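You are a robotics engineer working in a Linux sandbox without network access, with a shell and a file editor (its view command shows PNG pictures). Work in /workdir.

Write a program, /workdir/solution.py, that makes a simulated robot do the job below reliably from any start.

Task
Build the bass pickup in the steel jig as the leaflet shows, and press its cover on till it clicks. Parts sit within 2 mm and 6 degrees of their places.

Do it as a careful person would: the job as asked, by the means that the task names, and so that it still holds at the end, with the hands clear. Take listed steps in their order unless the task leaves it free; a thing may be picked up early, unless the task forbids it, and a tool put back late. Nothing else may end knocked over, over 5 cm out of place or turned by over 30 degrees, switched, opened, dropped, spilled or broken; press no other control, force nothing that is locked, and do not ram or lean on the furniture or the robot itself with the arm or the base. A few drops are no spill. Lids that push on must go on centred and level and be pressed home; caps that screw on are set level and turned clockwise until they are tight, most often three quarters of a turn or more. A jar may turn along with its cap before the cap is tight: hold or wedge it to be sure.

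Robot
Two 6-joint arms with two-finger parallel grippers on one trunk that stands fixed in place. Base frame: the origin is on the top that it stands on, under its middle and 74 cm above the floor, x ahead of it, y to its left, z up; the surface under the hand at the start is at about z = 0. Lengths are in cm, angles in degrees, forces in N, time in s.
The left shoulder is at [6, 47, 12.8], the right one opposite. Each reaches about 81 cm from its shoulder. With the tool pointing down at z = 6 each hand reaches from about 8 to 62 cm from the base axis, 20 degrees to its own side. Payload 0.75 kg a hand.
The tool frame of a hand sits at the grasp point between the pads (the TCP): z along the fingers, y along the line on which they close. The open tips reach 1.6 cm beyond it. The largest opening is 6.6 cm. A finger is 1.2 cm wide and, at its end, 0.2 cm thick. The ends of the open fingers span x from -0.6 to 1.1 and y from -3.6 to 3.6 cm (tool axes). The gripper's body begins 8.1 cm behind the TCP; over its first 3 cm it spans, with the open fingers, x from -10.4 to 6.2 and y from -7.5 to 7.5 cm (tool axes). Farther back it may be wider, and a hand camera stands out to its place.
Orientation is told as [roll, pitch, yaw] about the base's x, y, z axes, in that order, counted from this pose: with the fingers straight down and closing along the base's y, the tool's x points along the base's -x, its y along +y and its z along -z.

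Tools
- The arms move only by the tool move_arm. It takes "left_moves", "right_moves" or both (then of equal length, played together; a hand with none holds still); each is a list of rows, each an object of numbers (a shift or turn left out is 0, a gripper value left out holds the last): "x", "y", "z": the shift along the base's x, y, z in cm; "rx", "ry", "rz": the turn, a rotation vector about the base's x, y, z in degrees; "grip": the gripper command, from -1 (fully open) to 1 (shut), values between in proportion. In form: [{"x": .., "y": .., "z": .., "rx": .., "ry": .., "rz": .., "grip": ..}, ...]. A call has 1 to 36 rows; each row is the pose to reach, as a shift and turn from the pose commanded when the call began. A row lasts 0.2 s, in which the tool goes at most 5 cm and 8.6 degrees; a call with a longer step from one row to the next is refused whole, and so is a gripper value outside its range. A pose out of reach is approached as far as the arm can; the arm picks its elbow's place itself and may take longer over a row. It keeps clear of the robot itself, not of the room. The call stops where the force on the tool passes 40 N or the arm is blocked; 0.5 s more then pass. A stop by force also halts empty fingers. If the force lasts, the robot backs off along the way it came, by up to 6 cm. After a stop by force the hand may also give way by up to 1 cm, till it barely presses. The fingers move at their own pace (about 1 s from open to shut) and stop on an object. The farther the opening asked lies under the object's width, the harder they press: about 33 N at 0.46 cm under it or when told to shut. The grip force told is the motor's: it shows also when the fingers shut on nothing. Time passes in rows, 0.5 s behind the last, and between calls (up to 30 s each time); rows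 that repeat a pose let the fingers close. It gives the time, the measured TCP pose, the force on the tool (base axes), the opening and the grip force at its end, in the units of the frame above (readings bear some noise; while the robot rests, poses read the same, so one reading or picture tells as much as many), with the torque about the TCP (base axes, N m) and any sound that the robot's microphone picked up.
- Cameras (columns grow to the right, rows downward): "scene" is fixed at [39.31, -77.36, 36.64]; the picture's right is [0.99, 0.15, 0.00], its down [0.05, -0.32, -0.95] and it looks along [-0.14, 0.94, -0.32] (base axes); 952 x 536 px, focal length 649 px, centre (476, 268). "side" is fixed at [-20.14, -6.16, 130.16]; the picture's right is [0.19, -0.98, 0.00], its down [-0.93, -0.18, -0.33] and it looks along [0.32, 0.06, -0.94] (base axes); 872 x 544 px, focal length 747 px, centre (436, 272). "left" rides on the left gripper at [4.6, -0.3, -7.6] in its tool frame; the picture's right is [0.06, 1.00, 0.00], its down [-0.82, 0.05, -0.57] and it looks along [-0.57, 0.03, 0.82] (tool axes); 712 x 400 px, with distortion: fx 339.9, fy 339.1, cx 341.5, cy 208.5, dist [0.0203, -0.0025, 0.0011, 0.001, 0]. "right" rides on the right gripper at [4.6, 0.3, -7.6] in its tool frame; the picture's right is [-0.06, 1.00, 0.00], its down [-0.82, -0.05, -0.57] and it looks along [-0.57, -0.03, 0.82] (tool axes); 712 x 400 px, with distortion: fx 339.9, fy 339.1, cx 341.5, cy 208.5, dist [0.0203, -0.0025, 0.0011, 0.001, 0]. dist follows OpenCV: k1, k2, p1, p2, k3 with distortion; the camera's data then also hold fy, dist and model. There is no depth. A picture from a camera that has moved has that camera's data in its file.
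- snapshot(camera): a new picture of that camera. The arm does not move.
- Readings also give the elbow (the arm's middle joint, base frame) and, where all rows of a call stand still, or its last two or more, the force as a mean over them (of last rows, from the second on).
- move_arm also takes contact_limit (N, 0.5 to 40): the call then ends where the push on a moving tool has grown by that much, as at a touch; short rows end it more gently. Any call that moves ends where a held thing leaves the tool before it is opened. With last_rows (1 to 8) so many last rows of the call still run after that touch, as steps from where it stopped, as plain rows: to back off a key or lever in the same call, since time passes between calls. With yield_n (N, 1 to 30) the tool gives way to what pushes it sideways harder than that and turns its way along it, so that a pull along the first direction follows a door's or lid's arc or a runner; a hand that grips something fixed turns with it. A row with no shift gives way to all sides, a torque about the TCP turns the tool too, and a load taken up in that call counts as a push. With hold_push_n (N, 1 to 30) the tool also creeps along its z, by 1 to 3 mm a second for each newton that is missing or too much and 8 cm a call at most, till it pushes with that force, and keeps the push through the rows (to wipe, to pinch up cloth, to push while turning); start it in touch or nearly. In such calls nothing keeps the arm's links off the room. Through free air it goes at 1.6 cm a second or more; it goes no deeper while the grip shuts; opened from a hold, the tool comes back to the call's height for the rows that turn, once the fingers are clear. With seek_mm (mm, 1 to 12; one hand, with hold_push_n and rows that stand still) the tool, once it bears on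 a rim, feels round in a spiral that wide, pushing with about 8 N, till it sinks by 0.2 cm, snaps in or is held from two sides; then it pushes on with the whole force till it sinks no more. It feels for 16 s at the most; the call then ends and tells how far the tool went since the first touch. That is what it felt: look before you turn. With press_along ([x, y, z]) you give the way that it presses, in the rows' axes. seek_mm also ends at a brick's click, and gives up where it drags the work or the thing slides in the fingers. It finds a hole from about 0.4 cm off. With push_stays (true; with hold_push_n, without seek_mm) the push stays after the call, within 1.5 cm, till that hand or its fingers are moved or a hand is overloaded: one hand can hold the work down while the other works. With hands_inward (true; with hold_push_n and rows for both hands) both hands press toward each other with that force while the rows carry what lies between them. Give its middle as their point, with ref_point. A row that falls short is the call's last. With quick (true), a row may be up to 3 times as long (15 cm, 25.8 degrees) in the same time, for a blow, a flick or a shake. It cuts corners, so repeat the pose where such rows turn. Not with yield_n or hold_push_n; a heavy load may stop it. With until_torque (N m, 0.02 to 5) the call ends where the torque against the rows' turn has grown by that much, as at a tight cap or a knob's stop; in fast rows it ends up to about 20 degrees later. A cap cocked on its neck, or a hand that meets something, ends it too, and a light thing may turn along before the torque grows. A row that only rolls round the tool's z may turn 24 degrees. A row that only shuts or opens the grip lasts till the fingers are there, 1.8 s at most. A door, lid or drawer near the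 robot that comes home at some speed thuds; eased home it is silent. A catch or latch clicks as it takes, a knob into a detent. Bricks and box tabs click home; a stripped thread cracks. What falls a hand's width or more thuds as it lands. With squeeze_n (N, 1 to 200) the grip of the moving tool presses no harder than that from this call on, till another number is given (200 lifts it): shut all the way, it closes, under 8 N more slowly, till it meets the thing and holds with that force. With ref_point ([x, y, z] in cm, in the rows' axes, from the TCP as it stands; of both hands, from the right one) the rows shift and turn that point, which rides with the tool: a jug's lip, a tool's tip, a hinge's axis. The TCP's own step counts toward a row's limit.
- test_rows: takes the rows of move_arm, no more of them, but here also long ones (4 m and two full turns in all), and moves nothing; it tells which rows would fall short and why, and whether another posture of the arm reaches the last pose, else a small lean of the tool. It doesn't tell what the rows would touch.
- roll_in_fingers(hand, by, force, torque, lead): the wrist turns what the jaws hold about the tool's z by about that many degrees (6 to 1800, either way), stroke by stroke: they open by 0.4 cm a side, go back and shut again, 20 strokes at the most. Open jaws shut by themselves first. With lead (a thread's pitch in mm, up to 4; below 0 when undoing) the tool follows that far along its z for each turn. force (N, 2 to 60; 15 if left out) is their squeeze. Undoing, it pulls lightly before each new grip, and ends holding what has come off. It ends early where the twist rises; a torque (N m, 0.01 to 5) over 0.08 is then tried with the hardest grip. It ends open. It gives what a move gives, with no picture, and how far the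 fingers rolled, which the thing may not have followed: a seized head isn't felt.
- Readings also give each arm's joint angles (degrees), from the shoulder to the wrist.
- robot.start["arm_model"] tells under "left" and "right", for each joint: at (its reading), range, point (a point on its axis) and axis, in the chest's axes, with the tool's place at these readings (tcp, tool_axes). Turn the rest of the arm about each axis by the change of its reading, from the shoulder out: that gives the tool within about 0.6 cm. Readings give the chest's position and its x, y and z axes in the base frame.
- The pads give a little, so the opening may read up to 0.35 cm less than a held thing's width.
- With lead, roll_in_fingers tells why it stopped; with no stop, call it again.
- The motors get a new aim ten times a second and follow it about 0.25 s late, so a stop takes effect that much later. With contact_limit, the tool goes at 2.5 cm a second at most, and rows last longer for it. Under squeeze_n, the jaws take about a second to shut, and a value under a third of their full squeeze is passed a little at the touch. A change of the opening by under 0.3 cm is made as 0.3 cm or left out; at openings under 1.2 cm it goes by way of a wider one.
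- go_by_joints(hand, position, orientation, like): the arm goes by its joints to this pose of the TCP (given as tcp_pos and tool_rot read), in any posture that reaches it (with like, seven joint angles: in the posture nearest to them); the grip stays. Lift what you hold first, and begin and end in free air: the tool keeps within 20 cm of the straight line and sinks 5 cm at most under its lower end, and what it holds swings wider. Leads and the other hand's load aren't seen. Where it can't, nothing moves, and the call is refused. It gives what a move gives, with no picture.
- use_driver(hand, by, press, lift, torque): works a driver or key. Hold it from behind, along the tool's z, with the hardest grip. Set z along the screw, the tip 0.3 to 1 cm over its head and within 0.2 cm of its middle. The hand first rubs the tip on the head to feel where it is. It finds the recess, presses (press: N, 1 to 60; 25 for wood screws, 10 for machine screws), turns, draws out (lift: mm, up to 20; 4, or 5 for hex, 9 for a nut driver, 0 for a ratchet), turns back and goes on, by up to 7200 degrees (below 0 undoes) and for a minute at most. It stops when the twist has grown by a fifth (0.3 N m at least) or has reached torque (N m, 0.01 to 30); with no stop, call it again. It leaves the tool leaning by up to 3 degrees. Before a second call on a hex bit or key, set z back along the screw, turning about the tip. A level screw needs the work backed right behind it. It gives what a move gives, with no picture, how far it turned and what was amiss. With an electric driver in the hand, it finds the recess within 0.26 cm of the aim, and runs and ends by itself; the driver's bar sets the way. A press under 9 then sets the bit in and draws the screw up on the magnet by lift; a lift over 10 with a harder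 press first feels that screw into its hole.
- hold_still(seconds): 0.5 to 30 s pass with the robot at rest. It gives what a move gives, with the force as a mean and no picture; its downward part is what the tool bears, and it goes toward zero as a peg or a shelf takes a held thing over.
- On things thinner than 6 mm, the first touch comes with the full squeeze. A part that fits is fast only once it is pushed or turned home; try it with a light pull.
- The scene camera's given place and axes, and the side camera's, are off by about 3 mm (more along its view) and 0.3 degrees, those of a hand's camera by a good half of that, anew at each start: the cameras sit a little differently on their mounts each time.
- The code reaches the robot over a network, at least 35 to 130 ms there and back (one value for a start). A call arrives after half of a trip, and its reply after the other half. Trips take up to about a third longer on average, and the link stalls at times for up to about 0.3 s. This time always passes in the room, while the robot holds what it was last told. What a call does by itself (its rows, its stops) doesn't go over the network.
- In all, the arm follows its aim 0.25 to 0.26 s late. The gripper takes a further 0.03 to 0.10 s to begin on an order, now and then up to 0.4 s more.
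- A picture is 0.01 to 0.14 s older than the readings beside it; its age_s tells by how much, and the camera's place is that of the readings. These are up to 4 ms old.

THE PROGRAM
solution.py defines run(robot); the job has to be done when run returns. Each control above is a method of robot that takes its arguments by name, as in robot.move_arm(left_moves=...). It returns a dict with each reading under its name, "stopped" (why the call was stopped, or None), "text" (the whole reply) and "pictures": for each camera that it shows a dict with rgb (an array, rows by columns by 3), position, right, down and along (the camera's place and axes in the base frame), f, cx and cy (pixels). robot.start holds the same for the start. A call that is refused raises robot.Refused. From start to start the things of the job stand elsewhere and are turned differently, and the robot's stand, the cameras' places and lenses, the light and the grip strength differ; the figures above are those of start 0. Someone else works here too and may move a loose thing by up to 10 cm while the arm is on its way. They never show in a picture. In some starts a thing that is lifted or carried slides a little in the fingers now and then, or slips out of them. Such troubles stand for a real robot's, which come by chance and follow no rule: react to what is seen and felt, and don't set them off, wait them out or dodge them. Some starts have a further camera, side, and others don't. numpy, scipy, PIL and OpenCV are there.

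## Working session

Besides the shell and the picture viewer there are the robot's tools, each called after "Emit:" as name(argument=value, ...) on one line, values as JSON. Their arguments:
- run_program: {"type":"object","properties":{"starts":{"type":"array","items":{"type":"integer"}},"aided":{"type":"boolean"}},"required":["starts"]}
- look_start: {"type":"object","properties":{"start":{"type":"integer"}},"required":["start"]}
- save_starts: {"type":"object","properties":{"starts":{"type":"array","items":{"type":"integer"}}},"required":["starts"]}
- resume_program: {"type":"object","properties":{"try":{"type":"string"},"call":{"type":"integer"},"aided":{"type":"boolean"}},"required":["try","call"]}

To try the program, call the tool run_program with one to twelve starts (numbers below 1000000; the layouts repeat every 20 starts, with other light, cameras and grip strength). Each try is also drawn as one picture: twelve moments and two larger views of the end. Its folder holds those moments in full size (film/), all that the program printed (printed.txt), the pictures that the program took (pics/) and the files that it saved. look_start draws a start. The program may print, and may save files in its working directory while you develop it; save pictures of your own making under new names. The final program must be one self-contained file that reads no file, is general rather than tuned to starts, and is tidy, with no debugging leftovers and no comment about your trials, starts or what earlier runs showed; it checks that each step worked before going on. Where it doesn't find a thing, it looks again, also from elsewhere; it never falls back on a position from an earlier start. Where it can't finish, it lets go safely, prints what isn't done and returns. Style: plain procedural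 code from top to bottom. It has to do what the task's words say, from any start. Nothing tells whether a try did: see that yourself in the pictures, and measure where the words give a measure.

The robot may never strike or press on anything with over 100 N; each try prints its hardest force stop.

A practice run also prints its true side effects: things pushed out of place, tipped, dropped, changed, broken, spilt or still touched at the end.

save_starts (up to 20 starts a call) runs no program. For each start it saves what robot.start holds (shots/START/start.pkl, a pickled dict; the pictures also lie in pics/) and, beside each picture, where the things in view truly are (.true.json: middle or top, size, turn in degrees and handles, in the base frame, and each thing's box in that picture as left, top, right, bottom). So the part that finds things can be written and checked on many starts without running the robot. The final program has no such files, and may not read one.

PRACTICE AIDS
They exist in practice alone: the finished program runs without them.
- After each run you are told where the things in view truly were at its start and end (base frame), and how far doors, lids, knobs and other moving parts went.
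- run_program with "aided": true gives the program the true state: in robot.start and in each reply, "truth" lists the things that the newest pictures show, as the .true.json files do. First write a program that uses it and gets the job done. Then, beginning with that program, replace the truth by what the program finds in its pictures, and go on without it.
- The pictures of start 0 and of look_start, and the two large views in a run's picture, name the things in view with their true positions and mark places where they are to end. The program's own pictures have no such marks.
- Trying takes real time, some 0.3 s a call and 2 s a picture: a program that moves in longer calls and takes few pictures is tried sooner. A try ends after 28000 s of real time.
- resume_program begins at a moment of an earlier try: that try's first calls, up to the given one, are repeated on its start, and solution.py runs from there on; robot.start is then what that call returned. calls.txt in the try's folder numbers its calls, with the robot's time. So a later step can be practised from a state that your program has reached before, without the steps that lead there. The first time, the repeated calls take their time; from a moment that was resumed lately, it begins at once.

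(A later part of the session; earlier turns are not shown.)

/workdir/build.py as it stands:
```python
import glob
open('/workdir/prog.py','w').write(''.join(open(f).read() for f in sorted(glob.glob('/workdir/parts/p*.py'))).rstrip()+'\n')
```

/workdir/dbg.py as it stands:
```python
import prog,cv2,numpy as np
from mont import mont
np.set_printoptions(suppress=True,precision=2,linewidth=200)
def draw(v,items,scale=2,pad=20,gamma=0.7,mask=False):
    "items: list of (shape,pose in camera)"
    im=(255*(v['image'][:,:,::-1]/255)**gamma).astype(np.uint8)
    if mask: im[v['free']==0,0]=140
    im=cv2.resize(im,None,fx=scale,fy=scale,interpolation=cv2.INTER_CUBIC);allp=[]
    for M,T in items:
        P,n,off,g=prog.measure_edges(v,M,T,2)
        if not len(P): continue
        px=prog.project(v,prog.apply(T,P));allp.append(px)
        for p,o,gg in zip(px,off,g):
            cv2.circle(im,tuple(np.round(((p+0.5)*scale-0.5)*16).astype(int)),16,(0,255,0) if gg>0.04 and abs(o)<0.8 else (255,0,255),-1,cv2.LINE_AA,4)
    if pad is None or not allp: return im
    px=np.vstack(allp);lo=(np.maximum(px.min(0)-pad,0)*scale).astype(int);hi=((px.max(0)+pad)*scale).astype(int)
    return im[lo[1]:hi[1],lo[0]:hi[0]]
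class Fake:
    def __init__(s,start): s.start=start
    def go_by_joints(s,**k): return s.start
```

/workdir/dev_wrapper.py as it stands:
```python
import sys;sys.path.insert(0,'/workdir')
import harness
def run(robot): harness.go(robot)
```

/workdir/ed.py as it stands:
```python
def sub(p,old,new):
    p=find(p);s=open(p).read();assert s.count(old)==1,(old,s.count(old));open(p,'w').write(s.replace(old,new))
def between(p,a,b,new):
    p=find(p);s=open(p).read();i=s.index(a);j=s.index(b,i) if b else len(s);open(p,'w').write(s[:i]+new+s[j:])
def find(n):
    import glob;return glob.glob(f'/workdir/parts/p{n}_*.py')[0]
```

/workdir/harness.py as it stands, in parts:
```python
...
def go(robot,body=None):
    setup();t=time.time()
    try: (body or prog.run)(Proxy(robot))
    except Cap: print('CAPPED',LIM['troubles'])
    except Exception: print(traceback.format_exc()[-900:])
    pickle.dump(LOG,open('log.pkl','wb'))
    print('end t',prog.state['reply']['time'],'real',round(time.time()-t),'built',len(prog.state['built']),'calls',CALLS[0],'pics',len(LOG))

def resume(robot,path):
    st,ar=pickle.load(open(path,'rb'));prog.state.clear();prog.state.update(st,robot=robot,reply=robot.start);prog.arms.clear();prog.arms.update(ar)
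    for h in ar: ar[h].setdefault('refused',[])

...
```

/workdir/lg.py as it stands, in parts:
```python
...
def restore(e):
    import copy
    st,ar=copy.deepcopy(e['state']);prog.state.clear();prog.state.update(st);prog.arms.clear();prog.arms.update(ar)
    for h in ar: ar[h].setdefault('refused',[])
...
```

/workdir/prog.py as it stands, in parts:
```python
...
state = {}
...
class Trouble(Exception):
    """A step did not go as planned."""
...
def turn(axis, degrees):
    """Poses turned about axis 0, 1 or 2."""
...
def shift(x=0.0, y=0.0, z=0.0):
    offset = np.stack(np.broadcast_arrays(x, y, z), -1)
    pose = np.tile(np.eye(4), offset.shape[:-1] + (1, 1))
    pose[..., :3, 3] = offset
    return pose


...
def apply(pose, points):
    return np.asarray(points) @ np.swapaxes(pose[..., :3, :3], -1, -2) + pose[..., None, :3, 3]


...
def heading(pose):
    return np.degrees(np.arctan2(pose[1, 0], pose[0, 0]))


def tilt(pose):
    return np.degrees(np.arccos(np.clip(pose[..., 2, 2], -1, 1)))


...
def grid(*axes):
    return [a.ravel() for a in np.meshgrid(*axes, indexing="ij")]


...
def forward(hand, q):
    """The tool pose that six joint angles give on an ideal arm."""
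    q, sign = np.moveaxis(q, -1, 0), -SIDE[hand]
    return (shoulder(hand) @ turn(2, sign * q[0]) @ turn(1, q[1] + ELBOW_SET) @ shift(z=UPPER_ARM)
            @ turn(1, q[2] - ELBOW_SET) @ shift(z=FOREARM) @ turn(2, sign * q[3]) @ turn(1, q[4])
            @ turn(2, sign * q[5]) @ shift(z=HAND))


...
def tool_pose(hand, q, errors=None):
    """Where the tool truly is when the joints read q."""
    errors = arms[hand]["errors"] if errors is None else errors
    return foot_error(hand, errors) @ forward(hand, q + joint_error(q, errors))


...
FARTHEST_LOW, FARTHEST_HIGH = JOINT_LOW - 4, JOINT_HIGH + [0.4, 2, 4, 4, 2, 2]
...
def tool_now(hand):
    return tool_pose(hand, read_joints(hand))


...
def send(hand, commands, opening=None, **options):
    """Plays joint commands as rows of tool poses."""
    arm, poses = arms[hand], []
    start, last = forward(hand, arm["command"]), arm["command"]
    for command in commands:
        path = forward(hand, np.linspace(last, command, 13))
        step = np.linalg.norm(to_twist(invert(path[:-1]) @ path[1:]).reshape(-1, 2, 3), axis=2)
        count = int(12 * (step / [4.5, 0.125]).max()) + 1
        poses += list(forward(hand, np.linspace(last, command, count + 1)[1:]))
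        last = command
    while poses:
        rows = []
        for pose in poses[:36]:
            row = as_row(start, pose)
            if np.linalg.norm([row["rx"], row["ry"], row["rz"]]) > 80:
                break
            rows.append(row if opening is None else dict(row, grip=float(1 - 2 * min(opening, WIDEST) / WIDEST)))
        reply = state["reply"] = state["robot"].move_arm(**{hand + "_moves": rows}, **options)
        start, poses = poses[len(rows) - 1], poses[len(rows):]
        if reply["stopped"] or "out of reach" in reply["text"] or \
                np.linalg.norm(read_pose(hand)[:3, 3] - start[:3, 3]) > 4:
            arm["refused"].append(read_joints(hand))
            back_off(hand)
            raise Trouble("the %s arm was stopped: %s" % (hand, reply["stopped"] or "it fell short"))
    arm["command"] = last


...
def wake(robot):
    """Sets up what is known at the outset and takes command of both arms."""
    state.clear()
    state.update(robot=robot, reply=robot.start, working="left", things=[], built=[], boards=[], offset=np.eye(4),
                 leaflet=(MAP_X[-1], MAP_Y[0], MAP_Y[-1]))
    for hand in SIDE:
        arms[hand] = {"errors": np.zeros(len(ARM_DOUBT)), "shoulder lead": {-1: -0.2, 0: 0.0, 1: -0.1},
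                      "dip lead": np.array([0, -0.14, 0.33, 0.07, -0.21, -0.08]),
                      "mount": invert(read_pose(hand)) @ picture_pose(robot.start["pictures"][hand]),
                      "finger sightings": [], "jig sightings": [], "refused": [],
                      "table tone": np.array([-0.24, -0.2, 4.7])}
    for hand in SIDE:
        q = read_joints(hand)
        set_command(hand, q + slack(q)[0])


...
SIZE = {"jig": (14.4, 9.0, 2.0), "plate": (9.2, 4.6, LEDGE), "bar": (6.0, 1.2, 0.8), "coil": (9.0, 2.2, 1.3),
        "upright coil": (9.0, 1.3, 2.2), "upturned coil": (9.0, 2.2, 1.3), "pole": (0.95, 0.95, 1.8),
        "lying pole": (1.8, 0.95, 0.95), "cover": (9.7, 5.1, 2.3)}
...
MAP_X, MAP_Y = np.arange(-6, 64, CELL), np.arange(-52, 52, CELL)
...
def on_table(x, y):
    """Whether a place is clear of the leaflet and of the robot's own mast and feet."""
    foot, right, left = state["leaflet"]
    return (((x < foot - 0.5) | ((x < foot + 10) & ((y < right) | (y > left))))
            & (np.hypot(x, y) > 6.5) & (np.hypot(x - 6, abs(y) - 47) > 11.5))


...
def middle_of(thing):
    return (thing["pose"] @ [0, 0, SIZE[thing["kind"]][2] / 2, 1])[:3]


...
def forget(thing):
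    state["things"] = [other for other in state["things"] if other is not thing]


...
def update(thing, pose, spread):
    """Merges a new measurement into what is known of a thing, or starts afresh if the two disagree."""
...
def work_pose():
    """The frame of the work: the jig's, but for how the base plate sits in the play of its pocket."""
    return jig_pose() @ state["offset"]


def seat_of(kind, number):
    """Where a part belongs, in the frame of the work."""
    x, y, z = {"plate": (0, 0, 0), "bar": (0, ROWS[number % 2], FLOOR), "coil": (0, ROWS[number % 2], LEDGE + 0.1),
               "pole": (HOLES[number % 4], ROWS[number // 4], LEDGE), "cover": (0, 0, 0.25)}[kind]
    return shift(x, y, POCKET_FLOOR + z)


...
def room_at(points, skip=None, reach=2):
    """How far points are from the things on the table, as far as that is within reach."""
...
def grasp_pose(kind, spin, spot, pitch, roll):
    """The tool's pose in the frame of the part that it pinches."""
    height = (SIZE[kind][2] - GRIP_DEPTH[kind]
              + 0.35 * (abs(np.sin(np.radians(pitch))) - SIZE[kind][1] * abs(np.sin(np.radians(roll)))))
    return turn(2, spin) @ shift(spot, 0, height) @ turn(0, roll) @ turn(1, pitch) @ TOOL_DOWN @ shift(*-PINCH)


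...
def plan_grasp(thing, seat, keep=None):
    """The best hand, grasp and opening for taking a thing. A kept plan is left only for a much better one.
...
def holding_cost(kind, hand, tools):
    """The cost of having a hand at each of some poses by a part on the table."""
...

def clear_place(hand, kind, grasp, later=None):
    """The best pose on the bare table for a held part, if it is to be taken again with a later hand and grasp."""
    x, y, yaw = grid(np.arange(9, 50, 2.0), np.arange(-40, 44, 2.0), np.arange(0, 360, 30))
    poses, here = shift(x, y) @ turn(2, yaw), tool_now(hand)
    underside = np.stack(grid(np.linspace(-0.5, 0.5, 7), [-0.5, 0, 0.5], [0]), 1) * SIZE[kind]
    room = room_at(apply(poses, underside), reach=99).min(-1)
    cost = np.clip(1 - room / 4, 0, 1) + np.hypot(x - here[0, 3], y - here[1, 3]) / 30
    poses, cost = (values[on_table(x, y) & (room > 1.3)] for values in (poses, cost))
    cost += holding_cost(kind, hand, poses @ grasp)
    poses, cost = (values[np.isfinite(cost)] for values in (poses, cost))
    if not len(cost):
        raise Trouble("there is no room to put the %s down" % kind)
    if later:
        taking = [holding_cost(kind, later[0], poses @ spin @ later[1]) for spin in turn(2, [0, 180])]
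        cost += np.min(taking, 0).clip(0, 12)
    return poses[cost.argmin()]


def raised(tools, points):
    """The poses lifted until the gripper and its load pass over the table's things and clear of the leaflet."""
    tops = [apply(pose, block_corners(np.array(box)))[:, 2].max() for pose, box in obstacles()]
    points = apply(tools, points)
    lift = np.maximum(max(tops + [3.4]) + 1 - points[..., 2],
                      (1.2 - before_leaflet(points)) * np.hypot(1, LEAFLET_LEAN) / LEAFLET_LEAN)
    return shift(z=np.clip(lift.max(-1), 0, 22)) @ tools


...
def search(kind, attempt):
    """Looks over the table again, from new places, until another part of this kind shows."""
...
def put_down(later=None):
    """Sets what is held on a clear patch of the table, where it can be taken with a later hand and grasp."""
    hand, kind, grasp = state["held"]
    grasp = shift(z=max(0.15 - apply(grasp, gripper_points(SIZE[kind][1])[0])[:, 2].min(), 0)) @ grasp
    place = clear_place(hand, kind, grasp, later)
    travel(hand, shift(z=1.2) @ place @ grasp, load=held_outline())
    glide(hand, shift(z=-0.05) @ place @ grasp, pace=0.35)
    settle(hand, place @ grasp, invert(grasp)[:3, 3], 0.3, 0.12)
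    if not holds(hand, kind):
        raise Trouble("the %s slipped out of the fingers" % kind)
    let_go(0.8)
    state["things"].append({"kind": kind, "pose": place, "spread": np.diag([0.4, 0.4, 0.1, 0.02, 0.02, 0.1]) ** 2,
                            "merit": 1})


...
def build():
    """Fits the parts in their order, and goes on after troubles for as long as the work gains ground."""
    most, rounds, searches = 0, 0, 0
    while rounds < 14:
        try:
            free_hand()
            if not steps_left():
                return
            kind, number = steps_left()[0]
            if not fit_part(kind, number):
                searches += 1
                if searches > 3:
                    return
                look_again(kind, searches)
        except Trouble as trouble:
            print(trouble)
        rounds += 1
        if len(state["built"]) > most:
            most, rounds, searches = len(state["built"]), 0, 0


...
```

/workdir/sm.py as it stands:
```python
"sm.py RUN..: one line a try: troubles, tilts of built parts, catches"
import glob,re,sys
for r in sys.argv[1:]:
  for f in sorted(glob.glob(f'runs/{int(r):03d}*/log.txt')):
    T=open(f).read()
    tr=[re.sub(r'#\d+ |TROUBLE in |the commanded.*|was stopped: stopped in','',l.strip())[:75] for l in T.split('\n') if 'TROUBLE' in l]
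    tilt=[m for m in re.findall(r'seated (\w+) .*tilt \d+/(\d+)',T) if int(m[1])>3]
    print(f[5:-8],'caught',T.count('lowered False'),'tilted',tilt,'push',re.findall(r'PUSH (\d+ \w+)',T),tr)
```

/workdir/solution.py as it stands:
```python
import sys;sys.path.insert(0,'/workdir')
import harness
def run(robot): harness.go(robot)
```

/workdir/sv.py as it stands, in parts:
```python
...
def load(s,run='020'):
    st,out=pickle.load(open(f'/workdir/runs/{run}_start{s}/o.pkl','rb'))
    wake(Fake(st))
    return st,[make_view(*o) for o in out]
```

```bash
cd /workdir; python3 - <<'E'
from ed import *
sub(2,'''    for command in commands:
        path = forward(hand, np.linspace(last, command, 13))''','''    for command in np.minimum(commands, FARTHEST_HIGH + 0.15):
        path = forward(hand, np.linspace(last, command, 13))''')
sub(2,'''state.update(robot=robot, reply=robot.start, working="left", things=[], built=[], boards=[], offset=np.eye(4),
                 leaflet=(MAP_X[-1], MAP_Y[0], MAP_Y[-1]))''','''state.update(robot=robot, reply=robot.start, working="left", things=[], built=[], boards=[], tried=[],
                 offset=np.eye(4), leaflet=(MAP_X[-1], MAP_Y[0], MAP_Y[-1]))''')
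between(5,'def clear_place(','def raised(','''def clear_place(hand, kind, grasp, later=None):
    """The best pose on the bare table for a held part, if it is to be taken again with a later hand and grasp.

    That grasp has to work even if the part turns a little as it is let go. Places that were tried are shunned.
    """
    x, y, yaw = grid(np.arange(9, 50, 2.0), np.arange(-40, 44, 2.0), np.arange(0, 360, 30))
    poses, here = shift(x, y) @ turn(2, yaw), tool_now(hand)
    underside = np.stack(grid(np.linspace(-0.5, 0.5, 7), [-0.5, 0, 0.5], [0]), 1) * SIZE[kind]
    room = room_at(apply(poses, underside), reach=99).min(-1)
    cost = np.clip(1 - room / 4, 0, 1) + np.hypot(x - here[0, 3], y - here[1, 3]) / 30
    cost += sum(0.8 * (np.hypot(x - place[0], y - place[1]) < 3) for place in state["tried"])
    poses, cost = (values[on_table(x, y) & (room > 1.3)] for values in (poses, cost))
    cost += holding_cost(kind, hand, poses @ grasp)
    poses, cost = (values[np.isfinite(cost)] for values in (poses, cost))
    if not len(cost):
        raise Trouble("there is no room to put the %s down" % kind)
    if later:
        taking = [holding_cost(kind, later[0], poses @ spin @ later[1]) for spin in turn(2, [-6, 6, 174, 186])]
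        cost += np.minimum(np.maximum(*taking[:2]), np.maximum(*taking[2:])).clip(0, 12)
    return poses[cost.argmin()]


''')
sub(7,'''    place = clear_place(hand, kind, grasp, later)
''','''    place = clear_place(hand, kind, grasp, later)
    state["tried"].append(place[:2, 3])
''')
sub(7,'''            most, rounds, searches = len(state["built"]), 0, 0''','''            most, rounds, searches, state["tried"] = len(state["built"]), 0, 0, []''')
E
python3 build.py; awk 'length>120' prog.py; sed -i "s/prog.state.update(st,robot=robot,reply=robot.start)/prog.state.update({'tried':[],**st},robot=robot,reply=robot.start)/" harness.py; sed -i "s/prog.state.clear();prog.state.update(st)/prog.state.clear();prog.state.update({'tried':[],**st})/" lg.py
cat > t81.py <<'E'
from lg import *
import time,glob,re
P=prog
np.set_printoptions(suppress=True,precision=2,linewidth=200)
# every logged put-down of a lying pole: where would it go now, and is the raising grasp then chosen?
rng=np.random.default_rng(0)
for d in sorted(glob.glob('runs/0[456]*_start*')):
    try: txt=open(d+'/log.txt').read().split('\n')
    except: continue
    hits=[i for i,l in enumerate(txt) if 'place lying pole' in l and 'picked' in txt[i-1]]
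    if not hits: continue
    L=None;n=0
    for i in hits:
        m=re.search(r'v(\d+)  picked (\w+) .*pinch \[([^\]]*)\] axis \[([^\]]*)\]',txt[i-1]);ax=np.array(m[4].split(),float)
        if abs(ax[0])>0.5 or n>0: continue
        n+=1;L=L or pickle.load(open(d+'/log.pkl','rb'));e=L[int(m[1])];restore(e);h=m[2]
        th=min([t for t in P.state['things'] if t['kind']=='lying pole'],key=lambda t:np.linalg.norm(P.middle_of(t)-P.tool_pose(h,e['q'])[:3,3]))
        P.forget(th);g=P.grasp_pose('lying pole',0,0,np.degrees(np.arcsin(-ax[0])),0);P.tool_now=lambda h:P.tool_pose(h,e['q'])
        t=time.time();pl=P.clear_place(h,'lying pole',g,(h,P.grasp_pose('lying pole',0,0,36,0)));t=time.time()-t
        ok=[]
        for _ in range(6):
            th={'kind':'lying pole','pose':pl@P.shift(*rng.normal(0,[0.2,0.4]))@P.turn(2,rng.normal(0,4))};P.state['things'].append(th)
            ok.append(round(float(P.tilt(P.plan_grasp(th,P.work_pose()@P.seat_of('pole',7))[1]@P.TOOL_DOWN))));P.forget(th)
        print(d[5:],txt[i][-20:],'->',pl[:2,3],round(P.heading(pl)),ok,'%.1fs'%t)
E
timeout 560 python3 t81.py
```

```text
040_start35 g pole [  9. -22.] 0 -> [  9. -22.] 0 [36, 36, 36, 36, 36, 36] 2.5s
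040_start43 ng pole [29. -2.] 90 -> [31. -4.] 30 [36, 36, 36, 36, 36, 36] 1.7s
040_start46 g pole [ 23. -34.] 0 -> [ 23. -34.] 0 [36, 36, 36, 36, 36, 36] 1.2s
040_start47 pole [ 13. -22.] -30 -> [ 13. -22.] -30 [36, 36, 36, 36, 36, 36] 1.9s
040_start59 ng pole [31. -2.] 30 -> [ 23. -32.] 30 [36, 36, 36, 36, 36, 36] 1.5s
041_start68 pole [ 49. -22.] -90 -> [ 49. -22.] -90 [36, 36, 36, 36, 36, 36] 2.9s
041_start72 g pole [15. -4.] -60 -> [15. -4.] -60 [36, 36, 36, 36, 36, 36] 2.0s
041_start77  pole [33. -2.] -150 -> [ 21. -30.] 0 [36, 36, 36, 36, 36, 36] 2.0s
041_start79 ng pole [31. -2.] 30 -> [ 19. -32.] -90 [36, 36, 36, 36, 36, 36] 1.8s
047_start103 ng pole [29. -4.] 30 -> [31. -4.] 30 [36, 36, 36, 36, 36, 36] 1.7s
047_start106 g pole [ 25. -36.] 0 -> [ 25. -36.] 0 [36, 36, 36, 36, 36, 36] 1.3s
047_start107 pole [ 13. -22.] -30 -> [ 13. -22.] -30 [36, 36, 36, 36, 36, 36] 2.5s
047_start108 pole [ 49. -22.] -90 -> [ 49. -22.] -90 [36, 36, 36, 36, 36, 36] 2.7s
048_start112 g pole [15. -4.] -30 -> [15. -4.] -60 [36, 36, 36, 36, 36, 36] 1.9s
048_start115 g pole [  9. -22.] 0 -> [  9. -22.] 0 [36, 36, 36, 36, 36, 36] 2.4s
048_start117  pole [33. -2.] -150 -> [ 21. -30.] 0 [36, 36, 36, 36, 36, 36] 1.9s
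048_start119 ng pole [31. -2.] 30 -> [ 23. -32.] 30 [36, 36, 36, 36, 36, 36] 1.8s
048_start126 g pole [ 25. -36.] 0 -> [ 25. -36.] 0 [36, 36, 36, 36, 36, 36] 1.3s
056_start143 ng pole [29. -4.] 30 -> [31. -4.] 30 [36, 36, 36, 36, 36, 36] 1.8s
056_start146 g pole [ 25. -36.] 0 -> [ 25. -36.] 0 [36, 36, 36, 36, 36, 36] 1.3s
056_start147 pole [ 13. -22.] -30 -> [ 13. -22.] -30 [36, 36, 36, 36, 36, 36] 2.5s
056_start148 pole [ 49. -22.] -90 -> [ 49. -22.] -90 [36, 36, 36, 36, 36, 36] 2.8s
062_start152 g pole [15. -4.] -30 -> [15. -4.] -60 [36, 36, 36, 36, 36, 36] 1.9s
062_start155 g pole [  9. -22.] 0 -> [  9. -22.] 0 [36, 36, 36, 36, 36, 36] 2.5s
062_start157  pole [33. -2.] -150 -> [ 21. -30.] 0 [36, 36, 36, 36, 36, 36] 2.1s
062_start159 ng pole [31. -2.] 30 -> [ 19. -32.] -90 [36, 36, 36, 36, 36, 36] 1.8s
062_start163 ng pole [29. -2.] 90 -> [29. -2.] -90 [36, 36, 36, 36, 36, 36] 1.6s
```

```bash
cd /workdir; cp dev_wrapper.py solution.py; rm -rf parts_c13; cp -r parts parts_c13
```

```text
(no output)
```

Emit:
run_program(starts=[164,165,166,167,168,169,170,171,173,176,179,183], aided=true)

```text
start 164: the program ran to its end; ended at 833 s after 442 calls; force stops 0; side effects: none; picture: runs/063_start164/film.png
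truly, at the start (base frame, cm): base plate middle [26.0, 31.9, 1.8], turned 1.0 degrees; ferrite bar middle [12.2, 23.5, 2.0], turned -90.0 degrees; wound coil middle [28.9, 14.3, 1.3], turned 17.0 degrees; ferrite bar middle [16.8, 23.5, 2.0], turned -90.0 degrees; wound coil middle [25.0, 23.5, 1.6], turned -90.0 degrees; pole piece middle [17.4, -22.2, 1.8], turned 129.0 degrees; pole piece middle [8.6, -28.6, 0.9], turned 4.0 degrees; pole piece middle [4.4, -22.1, 0.9], turned 33.0 degrees; pole piece middle [11.6, -17.0, 1.8], turned -178.0 degrees; pole piece middle [21.5, -14.4, 1.8], turned -82.0 degrees; pole piece middle [28.3, -8.1, 0.5], turned 175.0 degrees; pole piece middle [22.8, -9.6, 1.8], turned -105.0 degrees; pole piece middle [35.2, -21.2, 0.9], turned -64.0 degrees; pickup cover middle [24.6, -20.0, 2.1], turned 1.0 degrees; leaflet middle [46.5, 4.1, 13.3], turned -91.0 degrees; pole board middle [20.4, -17.1, 0.7], turned -95.0 degrees
truly, at the end (base frame, cm): base plate middle [20.0, 3.0, 2.6], turned -90.0 degrees; ferrite bar middle [21.2, 3.1, 2.4], turned -90.0 degrees; wound coil middle [21.1, 3.1, 3.5], turned -90.0 degrees; ferrite bar middle [18.9, 3.0, 2.4], turned 90.0 degrees; wound coil middle [18.8, 3.1, 3.5], turned 90.0 degrees; pole piece middle [21.1, 4.0, 3.7], turned -120.0 degrees; pole piece middle [18.9, 5.8, 3.7], turned -120.0 degrees; pole piece middle [21.1, 0.4, 3.7], turned -59.0 degrees; pole piece middle [18.8, 4.0, 3.7], turned 90.0 degrees; pole piece middle [18.9, 2.2, 3.7], turned -63.0 degrees; pole piece middle [21.1, 5.8, 3.7], turned -92.0 degrees; pole piece middle [18.9, 0.4, 3.7], turned -147.0 degrees; pole piece middle [21.1, 2.2, 3.7], turned -83.0 degrees; pickup cover middle [20.0,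 3.0, 3.2], turned 90.0 degrees; coil board middle [22.0, 23.5, 0.8], turned -90.0 degrees; pole board middle [20.4, -17.2, 0.7], turned -95.0 degrees
The pickup is built and its cover has clicked home.
end t 833.2 real 772 built 14 calls 442 pics 138

start 165: the program ran to its end; ended at 788 s after 435 calls; force stops 0; side effects: none; picture: runs/063_start165/film.png
truly, at the start (base frame, cm): base plate middle [43.4, 25.0, 1.8], turned 34.0 degrees; ferrite bar middle [22.2, 18.5, 2.0], turned -90.0 degrees; wound coil middle [26.3, 11.1, 1.6], turned 150.0 degrees; ferrite bar middle [26.8, 18.5, 2.0], turned -90.0 degrees; wound coil middle [38.1, 13.3, 1.6], turned 95.0 degrees; pole piece middle [25.8, -31.7, 0.9], turned -94.0 degrees; pole piece middle [24.3, -29.0, 1.8], turned 68.0 degrees; pole piece middle [16.2, -30.3, 0.9], turned -176.0 degrees; pole piece middle [23.6, -35.3, 0.9], turned -5.0 degrees; pole piece middle [26.3, -13.0, 0.9], turned -123.0 degrees; pole piece middle [32.8, -17.7, 1.8], turned 81.0 degrees; pole piece middle [33.5, -14.8, 1.8], turned 43.0 degrees; pole piece middle [31.4, -21.7, 1.8], turned -137.0 degrees; pickup cover middle [41.0, -27.8, 2.1], turned 0.0 degrees; coil board middle [32.0, 18.5, 0.8], turned -90.0 degrees; steel pickup jig middle [30.0, -2.0, 1.0], turned -90.0 degrees
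truly, at the end (base frame, cm): base plate middle [30.0, -2.0, 2.6], turned 90.0 degrees; ferrite bar middle [28.9, -2.0, 2.4], turned -90.0 degrees; wound coil middle [31.2, -1.9, 3.5], turned -90.0 degrees; ferrite bar middle [31.2, -2.0, 2.4], turned -90.0 degrees; wound coil middle [28.9, -2.0, 3.5], turned -90.0 degrees; pole piece middle [31.2, -1.0, 3.7], turned 117.0 degrees; pole piece middle [28.9, 0.7, 3.7], turned -30.0 degrees; pole piece middle [31.2, -2.8, 3.7], turned -147.0 degrees; pole piece middle [31.2, -4.6, 3.7], turned 88.0 degrees; pole piece middle [31.2, 0.8, 3.7], turned 63.0 degrees; pole piece middle [28.9, -1.1, 3.7], turned 178.0 degrees; pole piece middle [28.9, -4.7, 3.7], turned 124.0 degrees; pole piece middle [28.9, -2.9, 3.7], turned -53.0 degrees; pickup cover middle [30.0, -2.0, 3.2], turned 90.0 degrees; pole board middle [32.0, -22.5, 0.7], turned -90.0 degrees; coil board middle [32.0, 18.5, 0.8], turned -90.0 degrees
the pole is not where it was
The pickup is built and its cover has clicked home.
end t 788.4 real 749 built 14 calls 435 pics 141

start 166: the program ran to its end; ended at 880 s after 505 calls; force stops 0; side effects: none; picture: runs/063_start166/film.png
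truly, at the start (base frame, cm): base plate middle [29.8, 26.3, 1.6], turned -157.0 degrees; ferrite bar middle [7.7, 16.7, 2.0], turned -89.0 degrees; wound coil middle [14.2, 26.4, 1.4], turned -111.0 degrees; ferrite bar middle [12.3, 16.7, 2.0], turned -89.0 degrees; wound coil middle [25.6, 15.7, 1.6], turned -153.0 degrees; pole piece middle [23.5, -14.2, 1.8], turned -178.0 degrees; pole piece middle [1.2, -30.5, 0.9], turned -130.0 degrees; pole piece middle [4.1, -34.4, 0.9], turned -47.0 degrees; pole piece middle [10.3, -34.0, 0.9], turned 85.0 degrees; pole piece middle [18.5, -14.3, 1.8], turned -152.0 degrees; pole piece middle [21.5, -29.7, 1.8], turned -86.0 degrees; pole piece middle [28.6, -17.0, 1.8], turned -84.0 degrees; pole piece middle [18.5, -31.2, 0.5], turned -175.0 degrees; pickup cover middle [23.2, -21.6, 2.1], turned -89.0 degrees; leaflet middle [42.5, -2.0, 13.3], turned -90.0 degrees; steel pickup jig middle [15.0, -2.0, 1.0], turned -90.0 degrees
truly, at the end (base frame, cm): base plate middle [15.0, -2.0, 2.6], turned 90.0 degrees; ferrite bar middle [13.8, -1.9, 2.4], turned -90.0 degrees; wound coil middle [16.2, -1.9, 3.5], turned 90.0 degrees; ferrite bar middle [16.2, -2.0, 2.4], turned -90.0 degrees; wound coil middle [13.9, -1.9, 3.5], turned 90.0 degrees; pole piece middle [13.9, -4.6, 3.7], turned 153.0 degrees; pole piece middle [16.2, -2.8, 3.7], turned 122.0 degrees; pole piece middle [16.2, -4.7, 3.7], turned -166.0 degrees; pole piece middle [16.2, -1.0, 3.7], turned -84.0 degrees; pole piece middle [13.9, 0.8, 3.7], turned 146.0 degrees; pole piece middle [13.9, -1.0, 3.7], turned -150.0 degrees; pole piece middle [13.9, -2.8, 3.7], turned 122.0 degrees; pole piece middle [16.2, 0.8, 3.7], turned 15.0 degrees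; pickup cover middle [15.0, -2.0, 3.2], turned -90.0 degrees; pole board middle [17.2, -21.7, 0.7], turned -89.0 degrees; coil board middle [17.5, 16.8, 0.8], turned -89.0 degrees
The pickup is built and its cover has clicked home.
end t 880.5 real 815 built 14 calls 505 pics 158

start 167: the program ran to its end; ended at 915 s after 484 calls; force stops 0; side effects: none; picture: runs/063_start167/film.png
truly, at the start (base frame, cm): base plate middle [42.5, 21.0, 1.8], turned 104.0 degrees; ferrite bar middle [22.2, 28.5, 2.0], turned -90.0 degrees; wound coil middle [30.2, 28.5, 1.6], turned -90.0 degrees; ferrite bar middle [26.8, 28.5, 2.0], turned -90.0 degrees; wound coil middle [40.7, 36.0, 1.6], turned 39.0 degrees; pole piece middle [28.5, -16.6, 1.8], turned -160.0 degrees; pole piece middle [18.7, -17.8, 0.5], turned -96.0 degrees; pole piece middle [25.7, -11.0, 1.8], turned -103.0 degrees; pole piece middle [15.0, -17.4, 0.9], turned 43.0 degrees; pole piece middle [33.6, -17.2, 1.8], turned -112.0 degrees; pole piece middle [20.3, -8.0, 1.8], turned 19.0 degrees; pole piece middle [37.6, -21.9, 0.5], turned 179.0 degrees; pole piece middle [26.9, -19.7, 1.8], turned -82.0 degrees; pickup cover middle [35.7, -8.7, 2.1], turned -143.0 degrees; pole board middle [32.5, -12.1, 0.7], turned -92.0 degrees; steel pickup jig middle [30.0, 8.0, 1.0], turned -90.0 degrees
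truly, at the end (base frame, cm): base plate middle [30.0, 8.0, 2.6], turned 90.0 degrees; ferrite bar middle [28.8, 8.0, 2.4], turned -90.0 degrees; wound coil middle [28.8, 8.0, 3.5], turned -90.0 degrees; ferrite bar middle [31.1, 8.0, 2.4], turned 90.0 degrees; wound coil middle [31.1, 8.0, 3.5], turned 90.0 degrees; pole piece middle [28.8, 5.3, 3.7], turned 113.0 degrees; pole piece middle [31.1, 8.9, 3.7], turned 171.0 degrees; pole piece middle [28.8, 7.1, 3.7], turned 167.0 degrees; pole piece middle [31.1, 7.1, 3.7], turned -50.0 degrees; pole piece middle [28.8, 10.7, 3.7], turned 154.0 degrees; pole piece middle [31.1, 5.3, 3.7], turned -71.0 degrees; pole piece middle [31.2, 10.7, 3.7], turned 143.0 degrees; pole piece middle [28.8, 8.8, 3.7], turned -176.0 degrees; pickup cover middle [30.0, 8.0, 3.2], turned -90.0 degrees; coil board middle [32.0, 28.5, 0.8], turned -90.0 degrees; pole board middle [32.5, -12.1, 0.7], turned -92.0 degrees
The pickup is built and its cover has clicked home.
end t 915.2 real 807 built 14 calls 484 pics 143

start 168: the program ran to its end; ended at 880 s after 482 calls; force stops 0; side effects: none; picture: runs/063_start168/film.png
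truly, at the start (base frame, cm): base plate middle [43.0, 34.4, 1.8], turned -179.0 degrees; ferrite bar middle [22.2, 28.5, 2.0], turned -90.0 degrees; wound coil middle [21.9, 20.1, 1.6], turned -167.0 degrees; ferrite bar middle [26.8, 28.5, 2.0], turned -90.0 degrees; wound coil middle [42.8, 23.2, 1.6], turned -54.0 degrees; pole piece middle [36.3, -4.9, 1.8], turned 150.0 degrees; pole piece middle [18.9, -21.0, 0.9], turned -87.0 degrees; pole piece middle [24.5, -22.9, 0.9], turned 93.0 degrees; pole piece middle [21.8, -15.6, 1.8], turned 83.0 degrees; pole piece middle [42.2, -5.3, 1.8], turned 145.0 degrees; pole piece middle [45.5, -8.3, 0.5], turned -95.0 degrees; pole piece middle [32.1, -12.0, 1.8], turned -70.0 degrees; pole piece middle [42.6, -15.9, 1.8], turned -145.0 degrees; pickup cover middle [38.0, -12.5, 2.1], turned -90.0 degrees; pole board middle [32.0, -12.5, 0.7], turned -90.0 degrees; coil board middle [32.0, 28.5, 0.8], turned -90.0 degrees
truly, at the end (base frame, cm): base plate middle [30.0, 8.0, 2.6], turned 90.0 degrees; ferrite bar middle [28.9, 8.0, 2.4], turned -90.0 degrees; wound coil middle [31.2, 8.0, 3.5], turned -90.0 degrees; ferrite bar middle [31.2, 7.9, 2.4], turned 90.0 degrees; wound coil middle [28.9, 8.0, 3.5], turned -90.0 degrees; pole piece middle [28.9, 5.3, 3.7], turned 147.0 degrees; pole piece middle [31.2, 7.1, 3.7], turned -1.0 degrees; pole piece middle [28.9, 10.7, 3.7], turned 1.0 degrees; pole piece middle [31.2, 5.3, 3.7], turned -4.0 degrees; pole piece middle [28.9, 8.9, 3.7], turned 126.0 degrees; pole piece middle [31.2, 10.7, 3.7], turned -59.0 degrees; pole piece middle [28.9, 7.1, 3.7], turned -115.0 degrees; pole piece middle [31.2, 8.9, 3.7], turned 174.0 degrees; pickup cover middle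 [30.0, 8.0, 3.2], turned -90.0 degrees; coil board middle [32.0, 28.5, 0.8], turned -90.0 degrees; pole board middle [32.0, -12.5, 0.7], turned -90.0 degrees
The pickup is built and its cover has clicked home.
end t 880.0 real 815 built 14 calls 482 pics 148

start 169: the program ran to its end; ended at 715 s after 406 calls; force stops 0; side effects: none; picture: runs/063_start169/film.png
truly, at the start (base frame, cm): base plate middle [32.2, 25.3, 1.8], turned -4.0 degrees; ferrite bar middle [17.2, 18.5, 2.0], turned -90.0 degrees; wound coil middle [21.3, 28.0, 1.1], turned 0.0 degrees; ferrite bar middle [21.8, 18.5, 2.0], turned -90.0 degrees; wound coil middle [18.2, 11.0, 1.6], turned 25.0 degrees; pole piece middle [28.0, -12.9, 0.9], turned 77.0 degrees; pole piece middle [11.3, -20.7, 0.9], turned -59.0 degrees; pole piece middle [10.6, -25.1, 0.9], turned -22.0 degrees; pole piece middle [20.0, -35.1, 0.9], turned 32.0 degrees; pole piece middle [40.3, -14.1, 0.9], turned -159.0 degrees; pole piece middle [29.5, -29.7, 1.8], turned 11.0 degrees; pole piece middle [25.6, -30.2, 1.8], turned -87.0 degrees; pole piece middle [38.6, -28.5, 1.8], turned 141.0 degrees; pickup cover middle [29.9, -20.4, 2.1], turned -70.0 degrees; leaflet middle [52.5, -2.0, 13.3], turned -90.0 degrees; coil board middle [27.0, 18.5, 0.8], turned -90.0 degrees
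truly, at the end (base frame, cm): base plate middle [25.0, -1.9, 2.6], turned 90.0 degrees; ferrite bar middle [26.2, -1.9, 2.4], turned -90.0 degrees; wound coil middle [23.9, -2.0, 3.5], turned 90.0 degrees; ferrite bar middle [23.9, -1.9, 2.4], turned -90.0 degrees; wound coil middle [26.2, -2.0, 3.5], turned 90.0 degrees; pole piece middle [23.9, -4.7, 3.7], turned 81.0 degrees; pole piece middle [26.2, 0.7, 3.7], turned -149.0 degrees; pole piece middle [26.2, -1.1, 3.7], turned 57.0 degrees; pole piece middle [26.2, -2.9, 3.7], turned 81.0 degrees; pole piece middle [23.9, -2.9, 3.7], turned 120.0 degrees; pole piece middle [26.2, -4.7, 3.7], turned 97.0 degrees; pole piece middle [23.9, 0.7, 3.7], turned 3.0 degrees; pole piece middle [23.9, -1.1, 3.7], turned 150.0 degrees; pickup cover middle [25.0, -1.9, 3.2], turned -90.0 degrees; pole board middle [27.0, -22.5, 0.7], turned -90.0 degrees; coil board middle [27.0, 18.5, 0.8], turned -90.0 degrees
The pickup is built and its cover has clicked home.
end t 714.8 real 688 built 14 calls 406 pics 133

start 170: the program ran to its end; ended at 910 s after 476 calls; force stops 0; side effects: none; picture: runs/063_start170/film.png
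truly, at the start (base frame, cm): base plate middle [47.7, 26.9, 1.8], turned -91.0 degrees; ferrite bar middle [27.6, 27.3, 2.0], turned -91.0 degrees; wound coil middle [26.9, 37.4, 1.3], turned 63.0 degrees; ferrite bar middle [32.2, 27.2, 2.0], turned -91.0 degrees; wound coil middle [37.6, 22.1, 1.6], turned 74.0 degrees; pole piece middle [25.2, -2.7, 0.5], turned 6.0 degrees; pole piece middle [18.4, -25.2, 0.9], turned 6.0 degrees; pole piece middle [25.5, -26.6, 0.9], turned -155.0 degrees; pole piece middle [21.9, -23.1, 0.9], turned -47.0 degrees; pole piece middle [35.5, -21.1, 0.5], turned 0.0 degrees; pole piece middle [37.5, -17.1, 1.8], turned -67.0 degrees; pole piece middle [49.5, -15.6, 1.8], turned -11.0 degrees; pole piece middle [41.5, -17.0, 1.8], turned 40.0 degrees; pickup cover middle [42.0, -7.0, 2.1], turned -141.0 degrees; pole board middle [37.8, -10.9, 0.7], turned -84.0 degrees; steel pickup jig middle [35.0, 8.0, 1.0], turned -90.0 degrees
truly, at the end (base frame, cm): base plate middle [35.0, 8.0, 2.6], turned 90.0 degrees; ferrite bar middle [33.9, 8.0, 2.4], turned -90.0 degrees; wound coil middle [36.1, 8.0, 3.5], turned -90.0 degrees; ferrite bar middle [36.2, 8.0, 2.4], turned -90.0 degrees; wound coil middle [33.9, 8.0, 3.5], turned 90.0 degrees; pole piece middle [36.2, 10.7, 3.7], turned -3.0 degrees; pole piece middle [36.2, 5.3, 3.7], turned -87.0 degrees; pole piece middle [36.2, 7.1, 3.7], turned 101.0 degrees; pole piece middle [33.9, 10.7, 3.7], turned -137.0 degrees; pole piece middle [36.2, 8.9, 3.7], turned -30.0 degrees; pole piece middle [33.9, 7.1, 3.7], turned 123.0 degrees; pole piece middle [33.9, 8.9, 3.7], turned 144.0 degrees; pole piece middle [33.9, 5.3, 3.7], turned -57.0 degrees; pickup cover middle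 [35.0, 8.0, 3.2], turned -90.0 degrees; coil board middle [37.4, 27.2, 0.8], turned -91.0 degrees; pole board middle [37.8, -10.9, 0.7], turned -84.0 degrees
The pickup is built and its cover has clicked home.
end t 909.5 real 794 built 14 calls 476 pics 141

start 171: the program ran to its end; ended at 739 s after 416 calls; force stops 0; side effects: none; picture: runs/063_start171/film.png
truly, at the start (base frame, cm): base plate middle [25.8, 15.2, 1.8], turned 6.0 degrees; ferrite bar middle [22.2, 23.5, 2.0], turned -90.0 degrees; wound coil middle [29.7, 32.9, 1.3], turned -12.0 degrees; ferrite bar middle [26.8, 23.5, 2.0], turned -90.0 degrees; wound coil middle [18.8, 32.8, 1.2], turned -179.0 degrees; pole piece middle [31.1, -18.6, 1.8], turned 1.0 degrees; pole piece middle [16.7, -20.1, 0.9], turned -165.0 degrees; pole piece middle [23.3, -28.6, 0.9], turned -73.0 degrees; pole piece middle [14.7, -23.7, 0.9], turned -45.0 degrees; pole piece middle [30.6, -10.9, 1.8], turned 134.0 degrees; pole piece middle [34.8, -26.8, 0.9], turned -127.0 degrees; pole piece middle [24.5, -11.2, 1.8], turned -75.0 degrees; pole piece middle [27.1, -8.2, 0.9], turned 127.0 degrees; pickup cover middle [41.2, -12.3, 2.1], turned -167.0 degrees; pole board middle [32.0, -17.5, 0.7], turned -90.0 degrees; steel pickup jig middle [30.0, 3.0, 1.0], turned -90.0 degrees
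truly, at the end (base frame, cm): base plate middle [30.0, 3.0, 2.6], turned -90.0 degrees; ferrite bar middle [28.9, 3.0, 2.4], turned -90.0 degrees; wound coil middle [28.9, 3.0, 3.5], turned 90.0 degrees; ferrite bar middle [31.1, 3.1, 2.4], turned -90.0 degrees; wound coil middle [31.2, 3.0, 3.5], turned -90.0 degrees; pole piece middle [28.9, 5.8, 3.7], turned -90.0 degrees; pole piece middle [31.2, 5.7, 3.7], turned 103.0 degrees; pole piece middle [31.2, 2.1, 3.7], turned -161.0 degrees; pole piece middle [31.2, 3.9, 3.7], turned -136.0 degrees; pole piece middle [28.9, 0.3, 3.7], turned 133.0 degrees; pole piece middle [31.2, 0.3, 3.7], turned -117.0 degrees; pole piece middle [28.9, 3.9, 3.7], turned -76.0 degrees; pole piece middle [28.9, 2.1, 3.7], turned 118.0 degrees; pickup cover middle [30.0, 3.0, 3.2], turned -90.0 degrees; coil board middle [32.0, 23.5, 0.8], turned -90.0 degrees; pole board middle [32.0, -17.5, 0.7], turned -90.0 degrees
The pickup is built and its cover has clicked home.
end t 738.9 real 719 built 14 calls 416 pics 136

start 173: the program ran to its end; ended at 804 s after 422 calls; force stops 0; side effects: none; picture: runs/063_start173/film.png
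truly, at the start (base frame, cm): base plate middle [26.6, 28.1, 1.8], turned -88.0 degrees; ferrite bar middle [8.0, 27.3, 2.0], turned -88.0 degrees; wound coil middle [28.9, 36.9, 1.5], turned -157.0 degrees; ferrite bar middle [12.6, 27.5, 2.0], turned -88.0 degrees; wound coil middle [20.8, 27.8, 1.6], turned -88.0 degrees; pole piece middle [15.8, -21.9, 0.9], turned 131.0 degrees; pole piece middle [0.8, -20.3, 0.9], turned 49.0 degrees; pole piece middle [2.3, -16.7, 0.9], turned -101.0 degrees; pole piece middle [10.3, -25.1, 0.9], turned 7.0 degrees; pole piece middle [16.7, -14.4, 1.8], turned -115.0 degrees; pole piece middle [17.1, -17.8, 1.8], turned -83.0 degrees; pole piece middle [24.3, -20.0, 1.8], turned 42.0 degrees; pole piece middle [15.0, -4.2, 1.8], turned 118.0 degrees; pickup cover middle [24.7, -12.3, 2.1], turned -176.0 degrees; leaflet middle [42.8, 11.1, 13.3], turned -91.0 degrees; pole board middle [17.0, -12.5, 0.7], turned -90.0 degrees
truly, at the end (base frame, cm): base plate middle [15.0, 8.0, 2.6], turned -90.0 degrees; ferrite bar middle [16.1, 8.0, 2.4], turned -90.0 degrees; wound coil middle [16.1, 8.0, 3.5], turned 90.0 degrees; ferrite bar middle [13.8, 8.0, 2.4], turned 90.0 degrees; wound coil middle [13.8, 7.9, 3.5], turned 90.0 degrees; pole piece middle [13.8, 10.7, 3.7], turned 161.0 degrees; pole piece middle [16.1, 7.1, 3.7], turned -14.0 degrees; pole piece middle [16.1, 5.3, 3.7], turned -178.0 degrees; pole piece middle [16.1, 10.7, 3.7], turned -55.0 degrees; pole piece middle [13.8, 7.1, 3.7], turned -166.0 degrees; pole piece middle [13.8, 8.8, 3.7], turned -60.0 degrees; pole piece middle [13.8, 5.3, 3.7], turned -9.0 degrees; pole piece middle [16.1, 8.9, 3.7], turned 160.0 degrees; pickup cover middle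 [15.0, 8.0, 3.2], turned -90.0 degrees; coil board middle [17.8, 27.7, 0.8], turned -88.0 degrees; pole board middle [17.0, -12.5, 0.7], turned -90.0 degrees
the pole is not where it was
The pickup is built and its cover has clicked home.
end t 803.5 real 757 built 14 calls 422 pics 138

start 176: the program ran to its end; ended at 784 s after 430 calls; force stops 0; side effects: none; picture: runs/063_start176/film.png
truly, at the start (base frame, cm): base plate middle [25.8, 23.5, 1.8], turned -90.0 degrees; ferrite bar middle [7.2, 23.5, 2.0], turned -90.0 degrees; wound coil middle [30.1, 30.8, 1.5], turned -179.0 degrees; ferrite bar middle [11.8, 23.5, 2.0], turned -90.0 degrees; wound coil middle [18.6, 15.4, 1.6], turned -14.0 degrees; pole piece middle [14.2, -16.6, 1.8], turned -174.0 degrees; pole piece middle [10.0, -32.4, 0.9], turned -32.0 degrees; pole piece middle [2.1, -25.6, 0.9], turned 45.0 degrees; pole piece middle [5.8, -28.7, 0.9], turned 153.0 degrees; pole piece middle [17.9, -13.2, 1.8], turned -151.0 degrees; pole piece middle [17.1, -9.1, 1.8], turned -98.0 degrees; pole piece middle [25.2, -22.4, 1.8], turned -103.0 degrees; pole piece middle [28.2, -22.3, 1.8], turned -157.0 degrees; pickup cover middle [23.6, -15.2, 2.1], turned -87.0 degrees; leaflet middle [42.7, 3.3, 13.3], turned -90.0 degrees; steel pickup jig middle [15.0, 3.0, 1.0], turned -90.0 degrees
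truly, at the end (base frame, cm): base plate middle [15.0, 3.0, 2.6], turned -90.0 degrees; ferrite bar middle [13.8, 3.0, 2.4], turned -90.0 degrees; wound coil middle [16.1, 2.9, 3.5], turned 90.0 degrees; ferrite bar middle [16.1, 3.0, 2.4], turned -90.0 degrees; wound coil middle [13.8, 2.9, 3.5], turned 90.0 degrees; pole piece middle [13.8, 3.9, 3.7], turned 136.0 degrees; pole piece middle [16.1, 2.0, 3.7], turned -152.0 degrees; pole piece middle [16.1, 5.6, 3.7], turned -30.0 degrees; pole piece middle [16.1, 3.8, 3.7], turned 106.0 degrees; pole piece middle [13.8, 5.7, 3.7], turned 163.0 degrees; pole piece middle [16.1, 0.2, 3.7], turned -157.0 degrees; pole piece middle [13.8, 0.3, 3.7], turned -73.0 degrees; pole piece middle [13.8, 2.1, 3.7], turned 47.0 degrees; pickup cover middle [15.0, 3.0, 3.2], turned -90.0 degrees; coil board middle [17.0, 23.5, 0.8], turned -90.0 degrees; pole board middle [17.6, -15.5, 0.7], turned -87.0 degrees
The pickup is built and its cover has clicked home.
end t 783.8 real 737 built 14 calls 430 pics 141

start 179: the program ran to its end; ended at 813 s after 455 calls; force stops 0; side effects: none; picture: runs/063_start179/film.png
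truly, at the start (base frame, cm): base plate middle [30.8, 23.5, 1.8], turned -90.0 degrees; ferrite bar middle [12.2, 23.5, 2.0], turned -90.0 degrees; wound coil middle [29.8, 14.1, 1.1], turned -180.0 degrees; ferrite bar middle [16.8, 23.5, 2.0], turned -90.0 degrees; wound coil middle [35.8, 30.7, 0.7], turned 89.0 degrees; pole piece middle [19.0, -17.1, 1.8], turned -41.0 degrees; pole piece middle [2.7, -23.9, 0.9], turned 53.0 degrees; pole piece middle [6.4, -28.1, 0.9], turned 58.0 degrees; pole piece middle [8.8, -18.9, 0.9], turned -144.0 degrees; pole piece middle [15.6, -8.0, 0.5], turned -11.0 degrees; pole piece middle [21.4, -12.7, 1.8], turned -178.0 degrees; pole piece middle [15.3, -13.8, 1.8], turned 12.0 degrees; pole piece middle [23.8, -23.3, 1.8], turned 167.0 degrees; pickup cover middle [29.7, -12.0, 2.1], turned -134.0 degrees; leaflet middle [47.5, 3.0, 13.3], turned -90.0 degrees; steel pickup jig middle [20.0, 3.0, 1.0], turned -90.0 degrees
truly, at the end (base frame, cm): base plate middle [20.0, 3.1, 2.6], turned 90.0 degrees; ferrite bar middle [18.9, 3.1, 2.4], turned -90.0 degrees; wound coil middle [21.2, 3.1, 3.5], turned -90.0 degrees; ferrite bar middle [21.2, 3.0, 2.4], turned -90.0 degrees; wound coil middle [18.9, 3.1, 3.5], turned -90.0 degrees; pole piece middle [18.9, 2.2, 3.7], turned 38.0 degrees; pole piece middle [21.2, 4.0, 3.7], turned -32.0 degrees; pole piece middle [21.2, 2.2, 3.7], turned -50.0 degrees; pole piece middle [21.2, 0.4, 3.7], turned 128.0 degrees; pole piece middle [21.2, 5.8, 3.7], turned 108.0 degrees; pole piece middle [18.9, 0.4, 3.7], turned 177.0 degrees; pole piece middle [18.9, 4.0, 3.7], turned -66.0 degrees; pole piece middle [19.0, 5.8, 3.7], turned 92.0 degrees; pickup cover middle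 [20.0, 3.1, 3.2], turned -90.0 degrees; coil board middle [22.0, 23.5, 0.8], turned -90.0 degrees; pole board middle [22.0, -17.5, 0.7], turned -90.0 degrees
The pickup is built and its cover has clicked home.
end t 813.2 real 785 built 14 calls 455 pics 143

start 183: the program ran to its end; ended at 889 s after 465 calls; force stops 0; side effects: none; picture: runs/063_start183/film.png
truly, at the start (base frame, cm): base plate middle [32.5, 32.3, 1.7], turned 58.0 degrees; ferrite bar middle [12.2, 23.5, 2.0], turned -90.0 degrees; wound coil middle [20.2, 23.5, 1.6], turned -90.0 degrees; ferrite bar middle [16.8, 23.5, 2.0], turned -90.0 degrees; wound coil middle [25.0, 23.5, 1.6], turned -90.0 degrees; pole piece middle [25.9, -10.9, 1.8], turned 54.0 degrees; pole piece middle [3.4, -21.8, 0.9], turned -176.0 degrees; pole piece middle [8.8, -18.9, 0.9], turned -172.0 degrees; pole piece middle [2.3, -28.8, 0.9], turned 8.0 degrees; pole piece middle [22.3, -24.7, 1.8], turned -62.0 degrees; pole piece middle [27.9, -7.2, 0.5], turned -1.0 degrees; pole piece middle [11.6, -9.5, 1.8], turned 22.0 degrees; pole piece middle [27.2, -25.1, 1.8], turned -106.0 degrees; pickup cover middle [33.6, -25.6, 1.8], turned 89.0 degrees; leaflet middle [47.5, 3.0, 13.3], turned -90.0 degrees; pole board middle [23.2, -16.6, 0.7], turned -91.0 degrees
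truly, at the end (base frame, cm): base plate middle [20.0, 3.0, 2.6], turned 90.0 degrees; ferrite bar middle [18.9, 3.1, 2.4], turned -90.0 degrees; wound coil middle [21.2, 3.1, 3.5], turned -90.0 degrees; ferrite bar middle [21.2, 3.0, 2.4], turned 90.0 degrees; wound coil middle [18.9, 3.0, 3.5], turned -90.0 degrees; pole piece middle [18.9, 0.3, 3.7], turned 62.0 degrees; pole piece middle [18.9, 5.7, 3.7], turned 121.0 degrees; pole piece middle [18.9, 3.9, 3.7], turned 143.0 degrees; pole piece middle [21.2, 0.4, 3.7], turned -95.0 degrees; pole piece middle [21.2, 4.0, 3.7], turned 11.0 degrees; pole piece middle [21.1, 5.8, 3.7], turned -60.0 degrees; pole piece middle [18.9, 2.1, 3.7], turned 94.0 degrees; pole piece middle [21.2, 2.2, 3.7], turned -30.0 degrees; pickup cover middle [20.0, 3.0, 3.2], turned 90.0 degrees; coil board middle [22.0, 23.5, 0.8], turned -90.0 degrees; pole board middle [23.2, -16.7, 0.7], turned -91.0 degrees
the pole is not where it was
The pickup is built and its cover has clicked home.
end t 888.6 real 814 built 14 calls 465 pics 148
```

```bash
cd /workdir; python3 sm.py 63
```

```text
063_start164 caught 1 tilted [] push ['22 snap'] []
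063_start165 caught 0 tilted [] push ['22 snap'] ['570 v105 approach the pole is not where it was']
063_start166 caught 3 tilted [] push ['22 snap'] []
063_start167 caught 0 tilted [] push ['22 snap'] []
063_start168 caught 1 tilted [] push ['22 snap'] []
063_start169 caught 0 tilted [] push ['22 snap'] []
063_start170 caught 0 tilted [] push ['22 snap'] []
063_start171 caught 0 tilted [] push ['22 snap'] []
063_start173 caught 0 tilted [] push ['22 snap'] ['439 v80 approach the pole is not where it was']
063_start176 caught 1 tilted [] push ['22 snap'] []
063_start179 caught 0 tilted [] push ['22 snap'] []
063_start183 caught 0 tilted [] push ['22 snap'] ['440 v82 approach the pole is not where it was']
```

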